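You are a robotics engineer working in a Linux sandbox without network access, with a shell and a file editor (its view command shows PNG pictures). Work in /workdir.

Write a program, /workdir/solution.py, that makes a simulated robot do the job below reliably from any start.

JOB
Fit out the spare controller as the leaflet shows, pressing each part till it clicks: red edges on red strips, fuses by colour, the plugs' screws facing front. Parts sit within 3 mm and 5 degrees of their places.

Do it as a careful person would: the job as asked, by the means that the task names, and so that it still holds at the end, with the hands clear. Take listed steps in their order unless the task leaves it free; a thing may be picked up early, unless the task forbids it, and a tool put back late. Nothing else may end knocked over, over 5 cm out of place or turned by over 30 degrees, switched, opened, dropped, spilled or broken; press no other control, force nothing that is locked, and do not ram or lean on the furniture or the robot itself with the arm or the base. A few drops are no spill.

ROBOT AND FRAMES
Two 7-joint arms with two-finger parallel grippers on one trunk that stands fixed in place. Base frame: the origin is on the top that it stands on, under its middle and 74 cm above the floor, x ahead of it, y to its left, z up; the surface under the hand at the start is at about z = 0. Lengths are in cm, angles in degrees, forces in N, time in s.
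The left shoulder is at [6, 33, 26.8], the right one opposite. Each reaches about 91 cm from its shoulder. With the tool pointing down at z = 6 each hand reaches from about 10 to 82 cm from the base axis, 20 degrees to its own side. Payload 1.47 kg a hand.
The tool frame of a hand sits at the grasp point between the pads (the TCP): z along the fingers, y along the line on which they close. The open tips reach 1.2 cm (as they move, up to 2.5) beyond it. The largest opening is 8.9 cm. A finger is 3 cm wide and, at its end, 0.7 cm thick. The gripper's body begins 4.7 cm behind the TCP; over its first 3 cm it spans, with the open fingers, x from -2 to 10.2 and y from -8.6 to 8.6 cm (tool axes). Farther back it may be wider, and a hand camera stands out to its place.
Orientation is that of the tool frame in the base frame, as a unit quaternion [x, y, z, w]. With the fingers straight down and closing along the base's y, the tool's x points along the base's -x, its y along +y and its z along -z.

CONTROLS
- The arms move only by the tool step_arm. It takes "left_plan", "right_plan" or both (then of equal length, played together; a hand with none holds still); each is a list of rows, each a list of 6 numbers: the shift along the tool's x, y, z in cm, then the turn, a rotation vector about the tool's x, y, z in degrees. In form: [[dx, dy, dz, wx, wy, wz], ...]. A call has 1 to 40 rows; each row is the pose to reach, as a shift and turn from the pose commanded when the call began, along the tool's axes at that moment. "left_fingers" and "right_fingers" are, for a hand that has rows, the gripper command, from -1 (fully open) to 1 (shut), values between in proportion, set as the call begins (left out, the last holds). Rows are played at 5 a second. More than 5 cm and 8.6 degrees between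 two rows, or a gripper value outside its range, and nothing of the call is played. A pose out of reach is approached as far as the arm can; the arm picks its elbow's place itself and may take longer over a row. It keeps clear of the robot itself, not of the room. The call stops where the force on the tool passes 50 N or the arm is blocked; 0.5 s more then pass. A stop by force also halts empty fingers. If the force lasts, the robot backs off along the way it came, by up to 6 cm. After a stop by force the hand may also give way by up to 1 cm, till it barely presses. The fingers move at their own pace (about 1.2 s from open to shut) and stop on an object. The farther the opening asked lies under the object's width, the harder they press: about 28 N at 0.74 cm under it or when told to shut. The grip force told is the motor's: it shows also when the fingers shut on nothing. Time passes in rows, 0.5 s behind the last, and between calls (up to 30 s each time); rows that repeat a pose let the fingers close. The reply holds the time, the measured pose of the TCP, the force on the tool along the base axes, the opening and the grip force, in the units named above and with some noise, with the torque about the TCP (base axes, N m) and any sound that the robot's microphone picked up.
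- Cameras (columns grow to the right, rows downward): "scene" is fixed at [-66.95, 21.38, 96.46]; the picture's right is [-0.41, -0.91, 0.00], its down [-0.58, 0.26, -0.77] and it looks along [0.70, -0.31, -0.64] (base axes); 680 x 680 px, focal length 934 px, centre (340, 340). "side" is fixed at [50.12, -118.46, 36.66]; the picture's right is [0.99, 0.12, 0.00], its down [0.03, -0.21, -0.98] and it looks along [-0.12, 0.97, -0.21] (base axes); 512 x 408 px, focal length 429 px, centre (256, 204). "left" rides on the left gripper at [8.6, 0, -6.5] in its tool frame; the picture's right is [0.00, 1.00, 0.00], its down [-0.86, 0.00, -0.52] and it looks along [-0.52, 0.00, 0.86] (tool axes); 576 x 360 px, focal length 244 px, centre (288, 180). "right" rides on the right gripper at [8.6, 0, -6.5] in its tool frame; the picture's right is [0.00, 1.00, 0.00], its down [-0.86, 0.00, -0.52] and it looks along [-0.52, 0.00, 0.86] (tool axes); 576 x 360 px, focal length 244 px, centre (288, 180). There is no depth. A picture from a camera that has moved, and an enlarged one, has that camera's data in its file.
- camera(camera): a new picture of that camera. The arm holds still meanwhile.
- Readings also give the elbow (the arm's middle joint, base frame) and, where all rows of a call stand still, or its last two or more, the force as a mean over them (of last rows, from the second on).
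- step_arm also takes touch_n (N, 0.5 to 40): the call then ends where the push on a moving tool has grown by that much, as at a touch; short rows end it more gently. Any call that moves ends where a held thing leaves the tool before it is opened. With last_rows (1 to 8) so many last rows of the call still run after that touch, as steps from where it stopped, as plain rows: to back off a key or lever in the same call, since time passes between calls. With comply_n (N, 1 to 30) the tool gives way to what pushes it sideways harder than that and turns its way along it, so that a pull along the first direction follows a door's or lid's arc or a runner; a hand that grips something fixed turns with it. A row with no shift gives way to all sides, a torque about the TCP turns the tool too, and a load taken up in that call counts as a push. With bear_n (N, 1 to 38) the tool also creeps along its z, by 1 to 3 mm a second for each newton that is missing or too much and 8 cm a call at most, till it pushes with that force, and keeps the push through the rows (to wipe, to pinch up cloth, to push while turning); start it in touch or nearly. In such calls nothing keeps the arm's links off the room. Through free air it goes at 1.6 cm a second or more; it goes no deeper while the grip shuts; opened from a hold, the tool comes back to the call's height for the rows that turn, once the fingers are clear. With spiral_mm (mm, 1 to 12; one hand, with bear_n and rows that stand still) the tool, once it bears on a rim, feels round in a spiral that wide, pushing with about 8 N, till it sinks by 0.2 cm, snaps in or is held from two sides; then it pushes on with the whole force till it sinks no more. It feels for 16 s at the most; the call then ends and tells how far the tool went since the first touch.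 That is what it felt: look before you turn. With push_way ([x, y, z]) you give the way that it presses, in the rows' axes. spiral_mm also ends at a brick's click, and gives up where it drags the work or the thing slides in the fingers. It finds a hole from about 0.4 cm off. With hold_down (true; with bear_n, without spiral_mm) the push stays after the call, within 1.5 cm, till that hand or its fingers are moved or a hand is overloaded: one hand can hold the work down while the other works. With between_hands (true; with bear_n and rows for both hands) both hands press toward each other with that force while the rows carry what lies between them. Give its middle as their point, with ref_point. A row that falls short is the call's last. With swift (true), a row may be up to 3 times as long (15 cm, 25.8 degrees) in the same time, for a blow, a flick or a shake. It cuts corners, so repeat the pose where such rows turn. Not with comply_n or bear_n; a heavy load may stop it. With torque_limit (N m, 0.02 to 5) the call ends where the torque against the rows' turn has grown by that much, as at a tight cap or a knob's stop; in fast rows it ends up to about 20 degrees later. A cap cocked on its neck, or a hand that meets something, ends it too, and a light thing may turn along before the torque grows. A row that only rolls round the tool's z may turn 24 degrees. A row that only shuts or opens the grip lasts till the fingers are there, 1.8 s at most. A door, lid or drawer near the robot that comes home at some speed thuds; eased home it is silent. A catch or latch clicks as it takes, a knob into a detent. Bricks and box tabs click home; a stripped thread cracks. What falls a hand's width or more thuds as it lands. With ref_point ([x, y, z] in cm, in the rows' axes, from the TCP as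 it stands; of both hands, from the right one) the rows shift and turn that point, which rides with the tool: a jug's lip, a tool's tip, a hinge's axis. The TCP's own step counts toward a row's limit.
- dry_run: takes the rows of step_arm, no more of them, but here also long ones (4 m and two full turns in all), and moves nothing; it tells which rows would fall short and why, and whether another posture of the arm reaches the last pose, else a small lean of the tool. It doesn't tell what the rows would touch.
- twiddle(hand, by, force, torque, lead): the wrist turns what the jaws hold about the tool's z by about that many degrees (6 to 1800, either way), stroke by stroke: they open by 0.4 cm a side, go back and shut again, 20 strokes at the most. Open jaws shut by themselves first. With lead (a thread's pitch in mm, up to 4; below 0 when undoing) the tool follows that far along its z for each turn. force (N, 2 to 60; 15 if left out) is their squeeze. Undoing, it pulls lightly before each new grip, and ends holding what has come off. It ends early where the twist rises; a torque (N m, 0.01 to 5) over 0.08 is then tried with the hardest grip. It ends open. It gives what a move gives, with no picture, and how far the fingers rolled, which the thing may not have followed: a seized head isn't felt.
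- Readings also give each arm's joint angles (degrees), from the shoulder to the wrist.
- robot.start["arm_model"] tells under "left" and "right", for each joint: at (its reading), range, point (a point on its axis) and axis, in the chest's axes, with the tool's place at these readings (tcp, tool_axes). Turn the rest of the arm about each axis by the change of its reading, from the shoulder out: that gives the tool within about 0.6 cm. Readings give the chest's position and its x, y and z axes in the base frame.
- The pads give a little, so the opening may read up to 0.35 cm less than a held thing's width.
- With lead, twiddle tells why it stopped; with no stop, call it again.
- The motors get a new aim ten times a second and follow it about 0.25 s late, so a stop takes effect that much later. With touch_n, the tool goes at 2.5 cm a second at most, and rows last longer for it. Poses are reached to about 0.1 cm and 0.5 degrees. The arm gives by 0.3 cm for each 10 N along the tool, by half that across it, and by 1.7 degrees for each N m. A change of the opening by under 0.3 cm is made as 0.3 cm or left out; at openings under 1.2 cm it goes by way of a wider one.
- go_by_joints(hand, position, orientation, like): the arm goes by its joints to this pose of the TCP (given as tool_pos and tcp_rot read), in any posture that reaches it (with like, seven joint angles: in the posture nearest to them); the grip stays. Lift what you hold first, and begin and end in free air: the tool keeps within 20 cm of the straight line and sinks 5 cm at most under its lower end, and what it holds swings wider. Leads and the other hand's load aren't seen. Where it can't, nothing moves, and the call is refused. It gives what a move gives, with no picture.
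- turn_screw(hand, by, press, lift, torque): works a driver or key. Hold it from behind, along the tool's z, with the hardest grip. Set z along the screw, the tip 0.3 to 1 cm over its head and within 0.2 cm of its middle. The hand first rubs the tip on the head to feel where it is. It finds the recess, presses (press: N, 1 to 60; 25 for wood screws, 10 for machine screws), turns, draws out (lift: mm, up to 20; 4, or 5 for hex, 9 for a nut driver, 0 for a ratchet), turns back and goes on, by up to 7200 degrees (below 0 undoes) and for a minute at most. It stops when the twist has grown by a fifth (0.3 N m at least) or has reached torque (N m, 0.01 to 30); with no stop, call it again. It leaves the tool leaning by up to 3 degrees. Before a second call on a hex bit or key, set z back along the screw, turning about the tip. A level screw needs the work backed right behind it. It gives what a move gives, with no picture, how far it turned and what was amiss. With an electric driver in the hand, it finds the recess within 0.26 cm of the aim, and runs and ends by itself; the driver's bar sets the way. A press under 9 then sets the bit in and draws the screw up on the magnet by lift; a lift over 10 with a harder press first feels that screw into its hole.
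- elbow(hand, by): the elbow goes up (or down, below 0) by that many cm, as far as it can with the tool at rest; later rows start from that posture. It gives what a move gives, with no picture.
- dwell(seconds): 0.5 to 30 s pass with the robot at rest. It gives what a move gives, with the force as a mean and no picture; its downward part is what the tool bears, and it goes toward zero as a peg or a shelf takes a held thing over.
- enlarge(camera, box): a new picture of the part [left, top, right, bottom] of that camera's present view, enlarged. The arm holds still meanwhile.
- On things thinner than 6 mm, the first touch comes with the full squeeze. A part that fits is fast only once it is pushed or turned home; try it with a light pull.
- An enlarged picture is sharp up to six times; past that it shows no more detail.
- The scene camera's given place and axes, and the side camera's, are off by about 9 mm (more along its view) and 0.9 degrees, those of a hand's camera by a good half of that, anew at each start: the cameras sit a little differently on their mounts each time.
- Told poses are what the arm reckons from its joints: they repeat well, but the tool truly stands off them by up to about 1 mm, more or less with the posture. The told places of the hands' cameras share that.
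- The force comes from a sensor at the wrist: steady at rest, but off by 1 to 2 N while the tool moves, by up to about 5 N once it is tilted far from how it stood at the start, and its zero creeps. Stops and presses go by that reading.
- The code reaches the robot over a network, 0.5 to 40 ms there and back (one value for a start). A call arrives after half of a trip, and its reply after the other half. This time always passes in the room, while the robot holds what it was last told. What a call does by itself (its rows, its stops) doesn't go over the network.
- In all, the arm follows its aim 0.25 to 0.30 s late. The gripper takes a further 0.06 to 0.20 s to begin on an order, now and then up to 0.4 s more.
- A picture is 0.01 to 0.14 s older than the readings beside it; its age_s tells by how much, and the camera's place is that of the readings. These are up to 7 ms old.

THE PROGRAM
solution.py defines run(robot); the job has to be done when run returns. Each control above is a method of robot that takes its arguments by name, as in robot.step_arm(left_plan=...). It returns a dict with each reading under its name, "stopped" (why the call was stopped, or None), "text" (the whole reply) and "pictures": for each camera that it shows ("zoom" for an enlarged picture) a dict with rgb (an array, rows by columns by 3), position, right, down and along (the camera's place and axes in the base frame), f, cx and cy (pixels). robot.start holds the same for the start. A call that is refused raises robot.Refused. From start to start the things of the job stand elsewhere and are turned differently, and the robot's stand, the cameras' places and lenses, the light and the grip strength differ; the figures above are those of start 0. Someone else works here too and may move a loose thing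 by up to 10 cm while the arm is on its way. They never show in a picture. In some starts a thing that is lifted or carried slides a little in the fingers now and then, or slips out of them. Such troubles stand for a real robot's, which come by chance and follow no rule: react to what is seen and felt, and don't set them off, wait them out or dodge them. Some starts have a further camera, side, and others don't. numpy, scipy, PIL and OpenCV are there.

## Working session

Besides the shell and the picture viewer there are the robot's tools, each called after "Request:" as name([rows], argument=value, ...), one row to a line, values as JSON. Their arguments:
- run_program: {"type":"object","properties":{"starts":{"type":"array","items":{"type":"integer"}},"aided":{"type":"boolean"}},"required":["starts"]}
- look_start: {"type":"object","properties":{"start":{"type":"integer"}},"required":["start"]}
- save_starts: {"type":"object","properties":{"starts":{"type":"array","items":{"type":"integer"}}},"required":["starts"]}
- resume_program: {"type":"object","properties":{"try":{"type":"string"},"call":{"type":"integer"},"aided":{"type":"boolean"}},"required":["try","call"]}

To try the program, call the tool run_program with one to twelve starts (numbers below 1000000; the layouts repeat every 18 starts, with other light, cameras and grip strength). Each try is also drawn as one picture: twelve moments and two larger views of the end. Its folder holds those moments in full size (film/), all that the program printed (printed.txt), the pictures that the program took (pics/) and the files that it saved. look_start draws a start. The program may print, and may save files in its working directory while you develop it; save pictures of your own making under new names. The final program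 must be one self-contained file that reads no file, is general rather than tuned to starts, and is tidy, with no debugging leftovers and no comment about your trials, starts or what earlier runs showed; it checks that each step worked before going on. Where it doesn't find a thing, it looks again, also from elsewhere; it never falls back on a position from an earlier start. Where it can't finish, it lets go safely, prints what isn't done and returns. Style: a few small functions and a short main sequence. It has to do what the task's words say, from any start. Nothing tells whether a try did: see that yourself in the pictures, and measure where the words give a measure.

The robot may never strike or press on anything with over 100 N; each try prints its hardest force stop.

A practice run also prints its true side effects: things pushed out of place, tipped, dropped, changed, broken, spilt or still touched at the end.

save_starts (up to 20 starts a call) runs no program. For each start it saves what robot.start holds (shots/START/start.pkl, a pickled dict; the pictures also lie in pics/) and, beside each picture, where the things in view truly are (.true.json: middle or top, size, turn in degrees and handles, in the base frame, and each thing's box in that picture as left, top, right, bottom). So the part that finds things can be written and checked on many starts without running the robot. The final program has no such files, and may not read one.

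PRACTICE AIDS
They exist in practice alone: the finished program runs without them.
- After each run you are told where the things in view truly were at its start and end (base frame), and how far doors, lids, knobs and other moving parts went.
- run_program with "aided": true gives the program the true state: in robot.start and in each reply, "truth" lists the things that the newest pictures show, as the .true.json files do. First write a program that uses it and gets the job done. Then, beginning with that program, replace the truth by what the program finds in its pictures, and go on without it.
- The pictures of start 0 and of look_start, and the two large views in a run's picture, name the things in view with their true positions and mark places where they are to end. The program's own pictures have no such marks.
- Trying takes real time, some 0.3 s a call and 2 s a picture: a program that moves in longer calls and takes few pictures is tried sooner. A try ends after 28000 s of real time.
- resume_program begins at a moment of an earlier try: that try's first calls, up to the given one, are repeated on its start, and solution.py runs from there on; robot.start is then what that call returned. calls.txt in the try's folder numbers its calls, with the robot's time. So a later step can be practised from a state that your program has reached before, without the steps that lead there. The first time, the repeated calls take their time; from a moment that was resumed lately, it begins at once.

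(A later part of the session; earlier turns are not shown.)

```bash
cd /workdir; tail -25 src/c_arm.py; echo; cat src/e_cell.py src/f_survey.py
```

```text
        """An enlarged picture of a share of the view's width; its middle is given in shares of the view, too."""
        frame, half = np.array(self.cell.start["pictures"][self.side]["rgb"].shape[1::-1]), np.clip(share, 1 / 6, 1) / 2
        middle = np.clip(middle, half, 1 - half)
        corners = np.r_[(middle - half) * frame, (middle + half) * frame].round().astype(int).tolist()
        return View(self.cell.call("enlarge", camera=self.side, box=corners)["pictures"]["zoom"], self)

    def picture(self, target=None, width=None):
        """A picture from this hand; with a target, enlarged to show `width` cm round it."""
        if target is None:
            return View(self.cell.call("camera", camera=self.side)["pictures"][self.side], self)
        lens = self.cell.start["pictures"][self.side]
        x, y, depth = carry(inv(self.pose @ CAMERA @ self.mount), np.array(target, float))
        scale = lens["f"] / depth / np.array(lens["rgb"].shape[1::-1])
        return self.enlarged(.5 + scale * [x, y], width * scale[1])

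    def aim(self, target, distance, elevations, bearings=range(0, 360, 30), rolls=(0,), drawback=lambda camera: 0):
        """Points the camera at a target. A bearing is the way it looks, seen from above; the first elevation is preferred.

        `drawback` adds to the cost of a camera's pose. False if the hand can't get there.
        """
        angles = list(itertools.product(elevations, bearings, rolls))
        cameras = [shift(*target) @ turn("z", bearing + 90) @ turn("x", 90 + elevation) @ shift(0, 0, -distance) @ turn("z", roll)
                   for elevation, bearing, roll in angles]
        costs = [abs(angle[0] - elevations[0]) / 8 + drawback(camera) for angle, camera in zip(angles, cameras)]
        return any(self.travel(posture) for _, _, posture in self.options(cameras @ inv(CAMERA @ self.mount), costs)[:8])

# ---------------------------------------------------------------- the bench

Sighting = collections.namedtuple("Sighting", "colour place area")
BENCH = np.moveaxis(np.mgrid[0:70, -60:60, 0:1][..., 0], 0, -1).astype(float)


class Cell:
    """The robot and what it knows of the bench."""

    def __init__(self, robot):
        self.robot, self.start, self.state = robot, robot.start, dict(robot.start)
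        self.arms = [Arm(self, side) for side in ("left", "right")]
        self.parts = part_list()
        self.board = None                   # the controller's pose
        self.tall = [(MAST, np.eye(4))]     # tall things, as (model, pose)
        self.room = None                    # for each point of BENCH, how far round it the bench lay bare
        self.reference = None               # a picture of the controller from before the present part was handled
        self.sightings = []                 # patches that may be parts
        self.clicked = False                # whether the present part was heard to click
        self.setbacks = 0                   # failed attempts at the present part; they make the plans vary
        self.random = np.random.default_rng(0)

    def call(self, name, **arguments):
        reply = getattr(self.robot, name)(**arguments)
        self.state.update(reply)
        self.clicked |= any(line.startswith("heard") and ("snap" in line or "click" in line) for line in reply["text"].splitlines())
        dev.trace(name, arguments, reply)  # dev
        dev.near(self, name)  # dev
        return reply

    def check_hold(self, reply):
        for arm in self.arms:
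            if arm.part and (arm.opening < .15 or f"({arm.side} hand): the held thing left" in reply["text"]):
                part, arm.part = arm.part, None
                self.expect(part, arm.pose[:3, 3])
                raise Trouble(f"the {part.name} slipped out of the fingers")

    def assembly(self):
        """The controller and the parts fitted so far, as (model, pose)."""
        return [(CONTROLLER, self.board)] + [(part.model, self.board @ part.seats[0]) for part in self.parts if part.fitted]

    def screening(self, camera, spot, reach):
        """How much (0 to 1) the mast and the assembly hide of what lies within reach of a spot."""
        around = spot + np.array(list(itertools.product(BOTH * reach, BOTH * reach, (-.3, .3))))
        return hidden([(MAST, np.eye(4)), *self.assembly()], camera, around)

    def obstacles(self):
        """What a travelling arm keeps clear of."""
        fitted = [(model.hull, pose) for model, pose in self.assembly()[-2:]] if self.board is not None else []
        return [(LITTER, np.eye(4)), *self.tall, *fitted]

    def floor(self, margin=0):
        """A function that gives the height of the bench or the assembly under points, with all boxes widened by a margin."""
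        corners = np.vstack([carry(inv(self.board) @ pose, model.corners) for model, pose in self.assembly()]).reshape(-1, 8, 3)
        low, high = corners.min(1) - margin, corners.max(1) + [margin, margin, 0]

        def height(points):
            x, y, _ = carry(inv(self.board), points).T[..., None]
            return (high[:, 2] * ((x > low[:, 0]) & (x < high[:, 0]) & (y > low[:, 1]) & (y < high[:, 1]))).max(1)

        return height

    def off_controller(self, place):
        """How far a place lies beside the controller."""
        return CONTROLLER.distance(carry(inv(self.board), np.r_[place[:2], 1]))

    def expect(self, part, place):
        self.sightings.append(Sighting(part.colour, np.r_[place[:2], 1], part.area))

    def forget(self, place, reach=2):
        self.sightings = [sighting for sighting in self.sightings if norm((sighting.place - place)[:2]) > reach]
# ---------------------------------------------------------------- looking the bench over

LOOKOUTS = [("right", 28, -30), ("left", 26, 14), ("right", 48, -26), ("left", 30, -6), ("right", 28, -48), ("left", 24, 30)]


def bare(views, points):
    """Which of the points on the bench lie bare in any of the pictures."""
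    return np.any([view.lookup(ndimage.binary_opening(view.bench, np.ones((9, 9))), points) for view in views], 0)


class Relief:
    """The wall and the leaflets that lean toward it, charted in the controller's frame from where they hide the bench."""

    CORNER, CELLS = np.array([-110, -40, 0]), (220, 110, 45)

    def __init__(self, cell, views):
        ground = carry(cell.board, np.moveaxis(np.indices((*self.CELLS[:2], 1))[..., 0], 0, -1) + self.CORNER)
        regions = ndimage.label(bare(views, ground))[0]
        bench = regions == 1 + np.bincount(regions.ravel())[1:].argmax()
        wall = np.flatnonzero(bench.sum(0) > 8).max()
        off_bases = np.all([norm(ground - arm.base, axis=-1) > 14 for arm in cell.arms], 0)
        hidden = ndimage.binary_opening(~bench & off_bases, np.ones((8, 8)))
        hidden[:, :9 - self.CORNER[1]] = False
        height = hidden * ndimage.maximum_filter1d(np.minimum((hidden.cumsum(1) + 1) * LEAFLET_SLOPE, LEAFLET_HEIGHT), 11, 0)
        height[:, wall + 1:] = np.inf
        self.bare, self.height = bench, height  # dev
        self.field = ndimage.distance_transform_edt(np.arange(self.CELLS[2]) >= height[..., None]) - .5

    def distance(self, points):
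        return ndimage.map_coordinates(self.field, (points - self.CORNER).reshape(-1, 3).T, order=1, mode="nearest").reshape(points.shape[:-1])


def patches(view, colour):
    """The patches of a colour that have bare bench round them."""
    _, _, stats, middles = cv2.connectedComponentsWithStats(cv2.morphologyEx(np.uint8(view.mask(colour)), cv2.MORPH_CLOSE, np.ones((5, 5))))
    circle = np.array([turn("z", angle)[:3, 0] for angle in range(0, 360, 15)])
    for (*corner, width, height, count), place in zip(stats[1:], view.ground(middles[1:], 1)):
        scale = carry(inv(view.pose), place)[2] / view.f
        whole = min(corner) > 0 and (np.add(corner, (width, height)) < view.size).all()
        ring = place + circle * (2.5 + scale * max(width, height) / 2)
        if whole and .25 < count * scale ** 2 < 120 and view.lookup(view.bench, ring).mean() > .3:
            yield Sighting(colour, place, count * scale ** 2)


def vacant(view, place):
    """Whether a picture shows nothing but bench at a place."""
    return view.lookup(view.bench, place + np.array(list(itertools.product(row(5, .5), row(5, .5), [0])))).all()


def candidates(cell, view, colour):
    """The patches of a colour that are no part of the controller or a tall thing. The white bridge may stand astride the controller."""
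    known = cell.tall + cell.assembly()[:colour != "white"]
    return [patch for patch in patches(view, colour) if cell.off_controller(patch.place) < 58
            and min(model.distance(carry(inv(pose), patch.place)) for model, pose in known) > .3]


def note(cell, view):
    """Brings the sightings up to date with a picture."""
    cell.sightings = [old for old in cell.sightings if not vacant(view, old.place)]
    for colour in sorted({part.colour for part in cell.parts if not part.fitted}):
        cell.sightings += candidates(cell, view, colour)


def look_out(cell, side, x, y):
    """Pictures from high above a spot: the whole view, and its quarters enlarged. No pictures if the hand can't get there."""
    arm = cell.arms[side == "right"]
    if cell.board is not None:
        arm.other.park()
    if not arm.aim((x, y, 0), 50, (90, 80, 70)):
        dev.P('lookout', side, x, y, 'no way')  # dev
        return []
    views = [arm.picture()] + [arm.enlarged(middle, .55) for middle in itertools.product((0, 1), repeat=2)]
    [dev.keep(view, 'survey') for view in views]  # dev
    return views


def spot_controller(view):
    """The controller's pose, if the picture shows it."""
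    cool = (view.tone[..., 1] < -.15) | (view.tone[..., 2] > .25)
    _, _, stats, middles = cv2.connectedComponentsWithStats(cv2.morphologyEx(np.uint8(cool), cv2.MORPH_CLOSE, np.ones((9, 9))))
    fits = [settle([view], CONTROLLER, guess, [1, 1, .1, .3, .3, 8], radii=(8, 5, 3, 3))
            for blob in 1 + np.argsort(-stats[1:, cv2.CC_STAT_AREA])[:2]
            for guess in guesses(view, CONTROLLER, np.eye(4), view.ground(middles[[blob]], PCB_TOP)[0], 2)]
    pose, share = max(fits, key=lambda result: result[1], default=(None, 0))
    return pose if share > .45 else None


def calibrate(cell):
    """Finds how the hands' cameras are mounted, and the controller's exact pose, from pictures all round it."""
    seen = []
    for arm in cell.arms:
        arm.other.park()
        outward = heading(cell.board[:3, 3] - arm.chain.point[0])
        for elevations, bearings in (((50, 60), (-100, -80, -60)), ((80, 70), (-130, -110, -90, -70)), ((55, 65), (0, 20, -20)),
                                     ((80, 70), (130, 110, 90, 70)), ((50, 60), (100, 80, 60))):
            if not arm.aim(cell.board[:3, 3], 22, elevations, outward + np.array(bearings)):
                continue
            view = arm.picture(cell.board[:3, 3], 20)
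            dev.keep(view, 'calib')  # dev
            offset = guesses(view, CONTROLLER, np.eye(4), cell.board[:3, 3], 1)[0] - cell.board
            pose, share = settle([view], CONTROLLER, shift(*offset[:3, 3]) @ cell.board, [1, 1, 1, 2, 2, 2], radii=(24, 14, 8, 4, 3, 3))
            dev.P('calib', arm.side, untwist(pose), share, cell.state['time'])  # dev
            if share > .45:
                seen.append((cell.arms.index(arm), view.told, inv(view.pose) @ pose))
    if min(sum(hand == k for hand, _, _ in seen) for k in (0, 1)) < 2:
        raise Trouble("the controller can't be seen well enough")

    def misses(values):
        *mounts, board = values.reshape(3, 6)
        errors = [untwist(inv(cell.board @ twist(board)) @ told @ twist(mounts[hand]) @ pose) for hand, told, pose in seen]
        return np.r_[np.ravel(errors / np.repeat([.05, .12], 3)), values / ([.5, .5, 1.5, .6, .6, .6] * 2 + [9, 9, .04, .06, .06, 9])]

    *mounts, board = least_squares(misses, np.zeros(18), loss="soft_l1", f_scale=2).x.reshape(3, 6)
    dev.P('resid', misses(np.r_[np.ravel(mounts), board])[:-18].reshape(-1, 6) * np.repeat([.05, .12], 3), mounts)  # dev
    cell.board = cell.board @ twist(board)
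    dev.P('board', untwist(cell.board))  # dev
    for arm, mount in zip(cell.arms, mounts):
        arm.mount = twist(mount)


def survey(cell):
    """Finds the controller and the tall things, calibrates the cameras and notes where parts may lie."""
    for arm in cell.arms:
        arm.rise(max(0, LEAFLET_HEIGHT + 13 - arm.pose[2, 3]))
    cell.tall[1:] = [(Model(box("white", 135, 0, 200, 300, 0, LEAFLET_HEIGHT)), np.eye(4))]
    lookouts, views, board = list(LOOKOUTS), [], None
    while board is None or len(lookouts) > 4:
        if not lookouts:
            raise Trouble("the controller is nowhere in view")
        latest = look_out(cell, *lookouts.pop(0))
        board = spot_controller(latest[0]) if latest and board is None else board
        views += latest
    cell.board = board
    cell.tall[1] = Relief(cell, views), cell.board
    calibrate(cell)
    for lookout in lookouts:
        views += look_out(cell, *lookout)
    cell.tall[1] = Relief(cell, views), cell.board
    cell.room = ndimage.distance_transform_edt(bare(views, BENCH))
    for view in views:
        note(cell, view)
```

```bash
cd /workdir; cat src/g_finding.py; cat src/i_fitting.py
```

```text
# ---------------------------------------------------------------- finding a part

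FAR_LOOKOUTS = [("right", 55, -45), ("left", 50, 15), ("right", 12, -12), ("left", 12, 12), ("right", 15, -62), ("left", 20, 55)]


def landed(view, model, pose, floor):
    """The pose slid along the line of sight till the model rests on what is under it."""
    for _ in range(2):
        points, sight = carry(pose, model.skin(norm(model.size) / 12)), carry(pose, model.middle) - view.pose[:3, 3]
        pose = shift(*sight / sight[2] * np.percentile(floor(points) - points[:, 2], 97)) @ pose
    return pose


def tumbled_guesses(view, model, spot):
    """Likely poses of a model that may lie at any tilt near a spot."""
    turns = [turn("x", np.degrees(np.arccos(up))) @ turn("z", 137.5 * k) for k, up in enumerate(row(60, 2 / 60))]
    turns += [turn("x", angle) for angle in (0, 90, 180, 270)] + [turn("y", angle) for angle in (90, 270)]
    floor = view.arm.cell.floor(-.05)
    return [landed(view, model, guess, floor) for turned in turns
            for guess in guesses(view, model, shift(0, 0, spot[2] - 1) @ model.lying(turned), spot, 2)]


def recognise(views, part, spot, any_tilt=False):
    """The part's likeliest pose near a spot, as (how much speaks for it, quality from 0 to 1, pose). Fitted parts don't count."""
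    model, cell, results = part.model, views[0].arm.cell, [(0, 0, np.eye(4))]
    others = cell.assembly()
    twins = [carry(cell.board @ twin.seats[0], twin.model.middle) for twin in cell.parts if twin.fitted and twin.colour == part.colour]
    if any_tilt:
        tries, spread = tumbled_guesses(views[0], model, spot), [.3, .3, .3, 10, 10, 10]
    else:
        tries, spread = [guess for rest in part.rests for guess in guesses(views[0], model, rest, spot, 4)], [.3, .3, .1, 2, 2, 8]

    def colours(pose):
        return np.sum([resemblance(view, model, pose, others) for view in views], 0)

    for guess in sorted(tries, key=lambda guess: -colours(guess)[0])[:24]:
        pose, share = settle(views, model, guess, spread, others, (20, 14, 7, 5, 3, 3)[not any_tilt:])
        alike, area = colours(pose)
        dev.P('  guess', part.name, untwist(pose).round(1), 'share %.2f alike %.2f of %.2f' % (share, alike, area))  # dev
        if all(norm((carry(pose, model.middle) - twin)[:2]) > .9 for twin in twins):
            results.append((share ** 2 * alike, share * np.clip(alike / (area + .1) / .3, 0, 1), pose))
    evidence, quality, pose = max(results, key=lambda result: result[0])
    if quality and len(part.seats) == 1 and facing(views, model, pose, others) < 0:
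        pose = settle(views, model, pose @ turn("z", 180), spread, others)[0]
    return evidence, quality, pose


def close_views(arm, part, spot):
    """Enlarged pictures of a spot: from where the hand is and, if it can get there, from another side."""
    width, first = 1.5 + 1.5 * norm(part.model.size), (arm.pose @ CAMERA)[:3, 2]
    views = [arm.picture(spot, width)]

    def drawback(camera):
        return 40 * max(0, camera[:3, 2] @ first - .89) + 5 * arm.cell.screening(camera, spot, .5)

    if any(arm.aim(spot, distance, (52, 60, 44, 32), drawback=drawback) for distance in (24, 34)):
        views.append(arm.picture(spot, width))
    [dev.keep(view, 'part', part=part.name, spot=spot, second=k) for k, view in enumerate(views)]  # dev
    return views


def look_at(cell, spot, distance):
    """Brings one hand's camera over a spot, and returns that arm. It looks aslant, or from further off, where things are in the way."""
    def drawback(camera):
        return 14 * cell.screening(camera, spot, 1.4) * (cell.off_controller(spot) > 3)

    arms = sorted(cell.arms, key=lambda arm: abs(norm(spot - arm.base) - 40) + 10 * cell.setbacks * cell.random.random())
    for (further, lowest), arm in itertools.product(((0, 50), (10, 40)), arms):
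        arm.other.park()
        arm.fingers(FULL_OPENING)
        if arm.aim(spot, distance + further, (85, 75, 62, lowest), drawback=drawback):
            return arm
    return None


def inspect(cell, part, spot):
    """The part's pose and a test for clutter round it, if it lies on the bench at the spot; otherwise None."""
    cell.forget(spot)
    arm = look_at(cell, spot, 24)
    if arm is None:
        return None
    overview = arm.picture(spot, 20 + part.model.size[0])
    dev.keep(overview, 'wide', part=part.name, spot=spot)  # dev
    note(cell, overview)
    near = [patch for patch in candidates(cell, overview, part.colour) if norm(patch.place - spot) < 2.5]
    if near:
        spot = max(near, key=lambda patch: patch.area).place
    elif vacant(overview, spot) or cell.off_controller(spot) < 0 and part.colour != "white":
        return None
    views = close_views(arm, part, spot)
    rivals = {other.area: other for other in reversed(cell.parts) if other.colour == part.colour and not other.fitted}
    for any_tilt in (False, True)[:1 + (cell.setbacks > 1 and bool(near))]:
        (_, quality, pose), best = max(((recognise(views, rival, spot, any_tilt), rival) for rival in rivals.values()), key=lambda pair: pair[0][0])
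        dev.P('inspect', arm.side, spot.round(1), best.name, 'quality %.2f' % quality, 't=%.0f' % cell.state['time'], any_tilt)  # dev
        if quality > .42:
            return (pose, clutter(overview, part, pose)) if best.area == part.area else None
    return None


def take_reference(cell):
    """Pictures the controller from above, so that a part that falls on it can be told from the rest."""
    arm = look_at(cell, cell.board[:3, 3], 27)
    cell.reference = arm and arm.picture(cell.board[:3, 3], 24)
    arm and dev.keep(cell.reference, 'ref')  # dev


def search_controller(cell, part):
    """The part's pose and a test for clutter round it, if it has come to lie on or against the controller; otherwise None."""
    arm = cell.reference.arm
    arm.fingers(FULL_OPENING)
    if not arm.go(cell.reference.posture):
        return None
    arm.other.travel(cell.reference.other_posture)      # so that its shadow falls as it did
    overview = arm.picture(cell.board[:3, 3], 24)
    dev.keep(overview, 'again', part=part.name)  # dev
    changed = overview.changes(cell.reference)
    _, _, stats, middles = cv2.connectedComponentsWithStats(np.uint8(changed))
    spots, areas = overview.ground(middles[1:], 2.2), stats[1:, cv2.CC_STAT_AREA] * (25 / overview.f) ** 2
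    strays = [spots[k] for k in np.argsort(-areas) if areas[k] > .7 and cell.off_controller(spots[k]) < 1.5]
    dev.P('strays', np.round(strays, 1).tolist(), areas[areas > .3].round(1))  # dev
    for spot in strays[:2]:
        if arm.go(overview.posture):
            views = close_views(arm, part, spot)
            views[0].blank(~overview.lookup(ndimage.binary_dilation(changed, iterations=3), views[0].everywhere(2.2)))
            _, quality, pose = recognise(views, part, spot, any_tilt=True)
            dev.P('stray', untwist(pose).round(1), 'quality %.2f' % quality)  # dev
            if quality > .33:
                return pose, clutter(overview, part, pose)
    return None


def locate(cell, part):
    """Inspects the sightings of the part's colour, the likeliest first; looks the bench over again when they run out."""
    if part.left_at is not None:
        pose, part.left_at = part.left_at, None
        return pose, lambda points: False
    found = search_controller(cell, part) if cell.setbacks and cell.reference else None
    lookouts, passed = LOOKOUTS + FAR_LOOKOUTS, []
    while not found:
        ranked = sorted(((abs(np.log(area / part.area)) + norm(place - cell.board[:3, 3]) / 60, *place)
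                         for colour, place, area in cell.sightings
                         if colour == part.colour and all(norm(place - spot) > 2 for spot in passed)))
        if ranked and ranked[0][0] < (2.2 if len(lookouts) > len(FAR_LOOKOUTS) else 3) and len(passed) < 30:
            passed.append(np.array(ranked[0][1:]))
            found = inspect(cell, part, passed[-1])
        elif lookouts:
            for view in look_out(cell, *lookouts.pop(0)):
                note(cell, view)
        else:
            raise Trouble(f"the {part.name} is nowhere to be found")
    return found


def clutter(view, part, pose):
    """A test whether any of some points may lie in a thing other than the part, the assembly and the tall things."""
    cell, ground = view.arm.cell, view.everywhere(0)
    known = np.uint8(np.any([model.distance(carry(inv(place), ground)) < 1.2 for model, place in cell.tall], 0))
    pieces = np.vstack([carry(place, model.corners) for model, place in cell.assembly()]).reshape(-1, 8, 3)
    for corners in (carry(pose, part.model.corners), *pieces):
        cv2.fillConvexPoly(known, cv2.convexHull(view.project(corners).astype(np.int32)), 1)
    shade = view.unlike("table") < np.minimum(.9, view.unlike("black") - .3)
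    things, white = ~view.bench & ~shade & (cv2.dilate(known, np.ones((9, 9))) == 0), view.mask("white")
    in_holder = carry(pose, part.model.corners)[:, 2].min() > .3
    white_height = 1.3 if in_holder else 4.4 if cell.setbacks < 2 else 3.8
    layers = [(ndimage.binary_opening(things & mask, np.ones((3, 3))), height) for mask, height in ((~white, 2.6), (white, white_height))]
    return lambda points: any((view.lookup(mask, points) & (points[:, 2] < height)).any() for mask, height in layers)
# ---------------------------------------------------------------- fitting a part

ROCKING = [[0, 0, 0, *1.6 * turn("z", 60 * k)[:3, 0]] for k in range(24)] + STILL * 4      # walks tight pins in


def focus(part, seat):
    """The point that the cameras look at while a part goes in."""
    return carry(seat, part.model.middle * [1, 1, 0] + [0, 0, part.depth + .45])


def watch(arm, seat):
    """Brings the other hand's camera to where it sees the held part's foot over the seat. Returns the arms that see it."""
    part, hover = arm.part, shift(0, 0, arm.part.depth + .45) @ seat
    foot = carry(hover, part.model.corners[part.model.corners[:, 2] < part.depth + .1])
    screens = [(model, hover @ inv(arm.held)) for model in (PALM, finger_model(arm.opening))] + arm.cell.assembly()
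    sides = heading(arm.pose[:3, 0]) + np.array([0, 30, -30, 55, -55, 125, -125, 150, -150])
    arm.other.fingers(FULL_OPENING)
    watching = arm.other.aim(focus(part, seat), 28, (35, 42), sides, (0, 90, 180, 270), lambda camera: 6 * hidden(screens, camera, foot))
    dev.P('watch', watching, 'hidden %.2f' % (hidden(screens, arm.other.pose @ CAMERA, foot)), 'own %.2f' % (hidden(screens, hover @ inv(arm.held) @ CAMERA, foot)), 'bearing %.0f' % ((heading((arm.other.pose @ CAMERA)[:3, 2]) - sides[0] + 180) % 360 - 180))  # dev
    return [arm, arm.other] if watching else [arm]


def bear(arm, force, rows=STILL * 7, **options):
    """Pushes straight down, giving way to the sides unless told otherwise."""
    arm.step(rows, bear_n=force, push_way=(-arm.pose[2, :3]).tolist(), **options or dict(comply_n=1))
    dev.P('  bear', force, int(rows is ROCKING), options, untwist(inv(arm.cell.board) @ arm.pose @ (arm.held if arm.part else np.eye(4)))[:3].round(2), arm.read('wrist_force'), 't=%.0f' % arm.cell.state['time'])  # dev


def press(arm, forces):
    """Pushes harder and harder till the part clicks, then once more."""
    for force in forces:
        bear(arm, force)
        if arm.cell.clicked:
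            bear(arm, force)
            break


def seat_views(eyes, part, seat):
    return [eye.picture(focus(part, seat), 3 + norm(part.model.size)) for eye in eyes]


def work_in(arm, rim, spiral):
    """Pushes the held part in from the tool's height `rim`; rocks it if it is tight, and feels round if it stays up. True if it is in."""
    def sunk(depth):
        return arm.cell.clicked or arm.pose[2, 3] < rim - depth

    bear(arm, 5)
    bear(arm, 15)
    for force in (13, 15, 17):
        if force == 15 and not sunk(.2):
            bear(arm, 11, spiral_mm=spiral)
        if not sunk(arm.part.depth - .2):
            bear(arm, force, ROCKING, comply_n=2)
    return sunk(.2)


def enter(arm, eyes, seat):
    """Lines the held part up over its seat and works it in. Raises Trouble if it stays on the rim."""
    part = arm.part
    rim = shift(0, 0, part.depth) @ seat
    for spiral in (2, 3, 4):
        for _ in range(2):
            arm.move(shift(0, 0, .45) @ rim @ inv(arm.held))
            track(arm, seat_views(eyes, part, seat), at_controller=True)
        dev.checkpoint(arm.cell, part, 'hover')  # dev
        tool = rim @ inv(arm.held)
        arm.line_up(shift(0, 0, .2) @ tool)
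        dev.P('lined', untwist(inv(seat) @ arm.pose @ arm.held).round(2), 'rim', part.depth, 'seat', untwist(inv(arm.cell.board) @ seat)[:3])  # dev
        if work_in(arm, tool[2, 3], spiral):
            return
        arm.rise(1)
    raise Trouble(f"the {part.name} doesn't go into its socket")


def press_on_top(arm, part, pose):
    """Presses with the finger tips on the part; on a long part they stand apart, to keep it level."""
    tool = shift(*carry(pose, part.pad)) @ turn("z", heading(arm.pose[:3, 1]) - 90) @ DOWN @ shift(0, 0, -tip_length(part.span))
    arm.fingers(part.span)
    arm.line_up(shift(0, 0, 1.2) @ tool)
    arm.move(shift(0, 0, -.5) @ tool, pace=.2, touch_n=3)
    press(arm, (22,) if arm.cell.clicked else (15, 22, 28, 33, 38))
    bear(arm, 2)
    arm.rise(5)
    arm.fingers(FULL_OPENING / 2 + 1)


def drive_home(arm, eyes, part, seat):
    """Looks at a part that the hand has left in its socket, and presses it till it has clicked and sits flush."""
    for tries_left in (3, 2, 1, 0):
        pose = measure(arm, part, shift(0, 0, .3 * part.depth * (not arm.cell.clicked)) @ seat, [.05, .05, .2, 5, 5, 1], seat_views(eyes, part, seat), True)
        if pose is None:
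            break
        proud = (carry(pose, part.model.corners) - carry(seat, part.model.corners))[:, 2]
        dev.P('seated', untwist(inv(seat) @ pose).round(2), 'proud %.2f' % proud.max(), arm.cell.clicked)  # dev
        if arm.cell.clicked and proud.max() < .17 or proud.min() > part.depth - .1 or not tries_left:
            break
        press_on_top(arm, part, pose)
    dev.P('FITTED', part.name, arm.cell.clicked, 't=%.0f' % arm.cell.state['time'])  # dev
    part.fitted = arm.cell.clicked
    if not part.fitted:
        part.left_at = pose
        raise Trouble(f"the {part.name} didn't click")


def fit_part(arm):
    """Takes the held part to its seat and presses it till it clicks."""
    cell, part = arm.cell, arm.part
    goal = next((goal for _, goal, posture in fitting_ways(arm, part, arm.held) if arm.go(posture)), None)
    if goal is None:
        raise Trouble(f"the hand finds no way to the seat of the {part.name}")
    seat, cell.clicked = goal @ arm.held, False
    track(arm, [arm.picture(carry(arm.pose @ arm.held, part.model.middle), 3 + norm(part.model.size))])
    arm.move(shift(0, 0, part.depth + 1.5) @ seat @ inv(arm.held))
    eyes = watch(arm, seat)
    enter(arm, eyes, seat)
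    press(arm, (15,) if cell.clicked else part.pushes)
    bear(arm, 2)
    arm.part = None
    arm.fingers(arm.opening + 1)
    arm.rise(5)
    drive_home(arm, eyes, part, seat)


# ---------------------------------------------------------------- the job

def clear_hands(cell):
    """Gets the hands out of a step that failed, and sets down what they hold."""
    for arm in sorted(cell.arms, key=lambda arm: arm.part is not None):
        if not arm.part:
            arm.fingers(min(arm.opening + 1, FULL_OPENING))
        if arm.pose[2, 3] < LIFT + 3 and tilt(arm.pose) < 50:
            arm.rise()
        elif not arm.part and arm.other.part and norm((arm.pose - arm.other.pose)[:3, 3]) < 12:
            arm.move(arm.target @ shift(0, 0, -5))
        if arm.part:
            put_down(arm)


def uncover(cell, bridge):
    """Moves the fan bridge away if it stands astride the controller or right beside it."""
    pose, cluttered = locate(cell, bridge)
    gap = CONTROLLER.hull.distance(carry(inv(cell.board) @ pose, bridge.model.skin(1)) * [1, 1, 0]).min()
    if gap < 1 and not relocate(cell, bridge, pose, cluttered):
        raise Trouble("no hand can get at the fan bridge")


def install(cell, part):
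    fit_part(pick(cell, part))


def persist(step, cell, part):
    """Does a step with a part; starts it over after a mishap."""
    for cell.setbacks in range(10):
        try:
            if cell.setbacks:
                clear_hands(cell)
            else:
                take_reference(cell)
            return step(cell, part)
        except (Trouble, cell.robot.Refused) as trouble:
            print(f"{part.name}: {trouble}")
            dev.P('TROUBLE', part.name, trouble, 't=%.0f' % cell.state['time'])  # dev
    raise Trouble(f"the {part.name} could not be handled")


def leave(cell):
    """Sets down what the hands still hold, and takes them clear of the work."""
    for cell.setbacks in range(4):
        try:
            clear_hands(cell)
            for arm in cell.arms:
                arm.park()
            return
        except Trouble as trouble:
            print(f"While leaving: {trouble}")


def run(robot):
    cell = Cell(robot)
    try:
        survey(cell)
        persist(uncover, cell, next(part for part in cell.parts if part.name == "fan bridge"))
        for part in cell.parts:
            dev.checkpoint(cell, part)  # dev
            persist(install, cell, part)
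    except Trouble as trouble:
        print(f"Stopped: {trouble}. Not fitted:", ", ".join(part.name for part in cell.parts if not part.fitted))
    finally:  # dev
        dev.save(board=cell.board)  # dev
    leave(cell)
```

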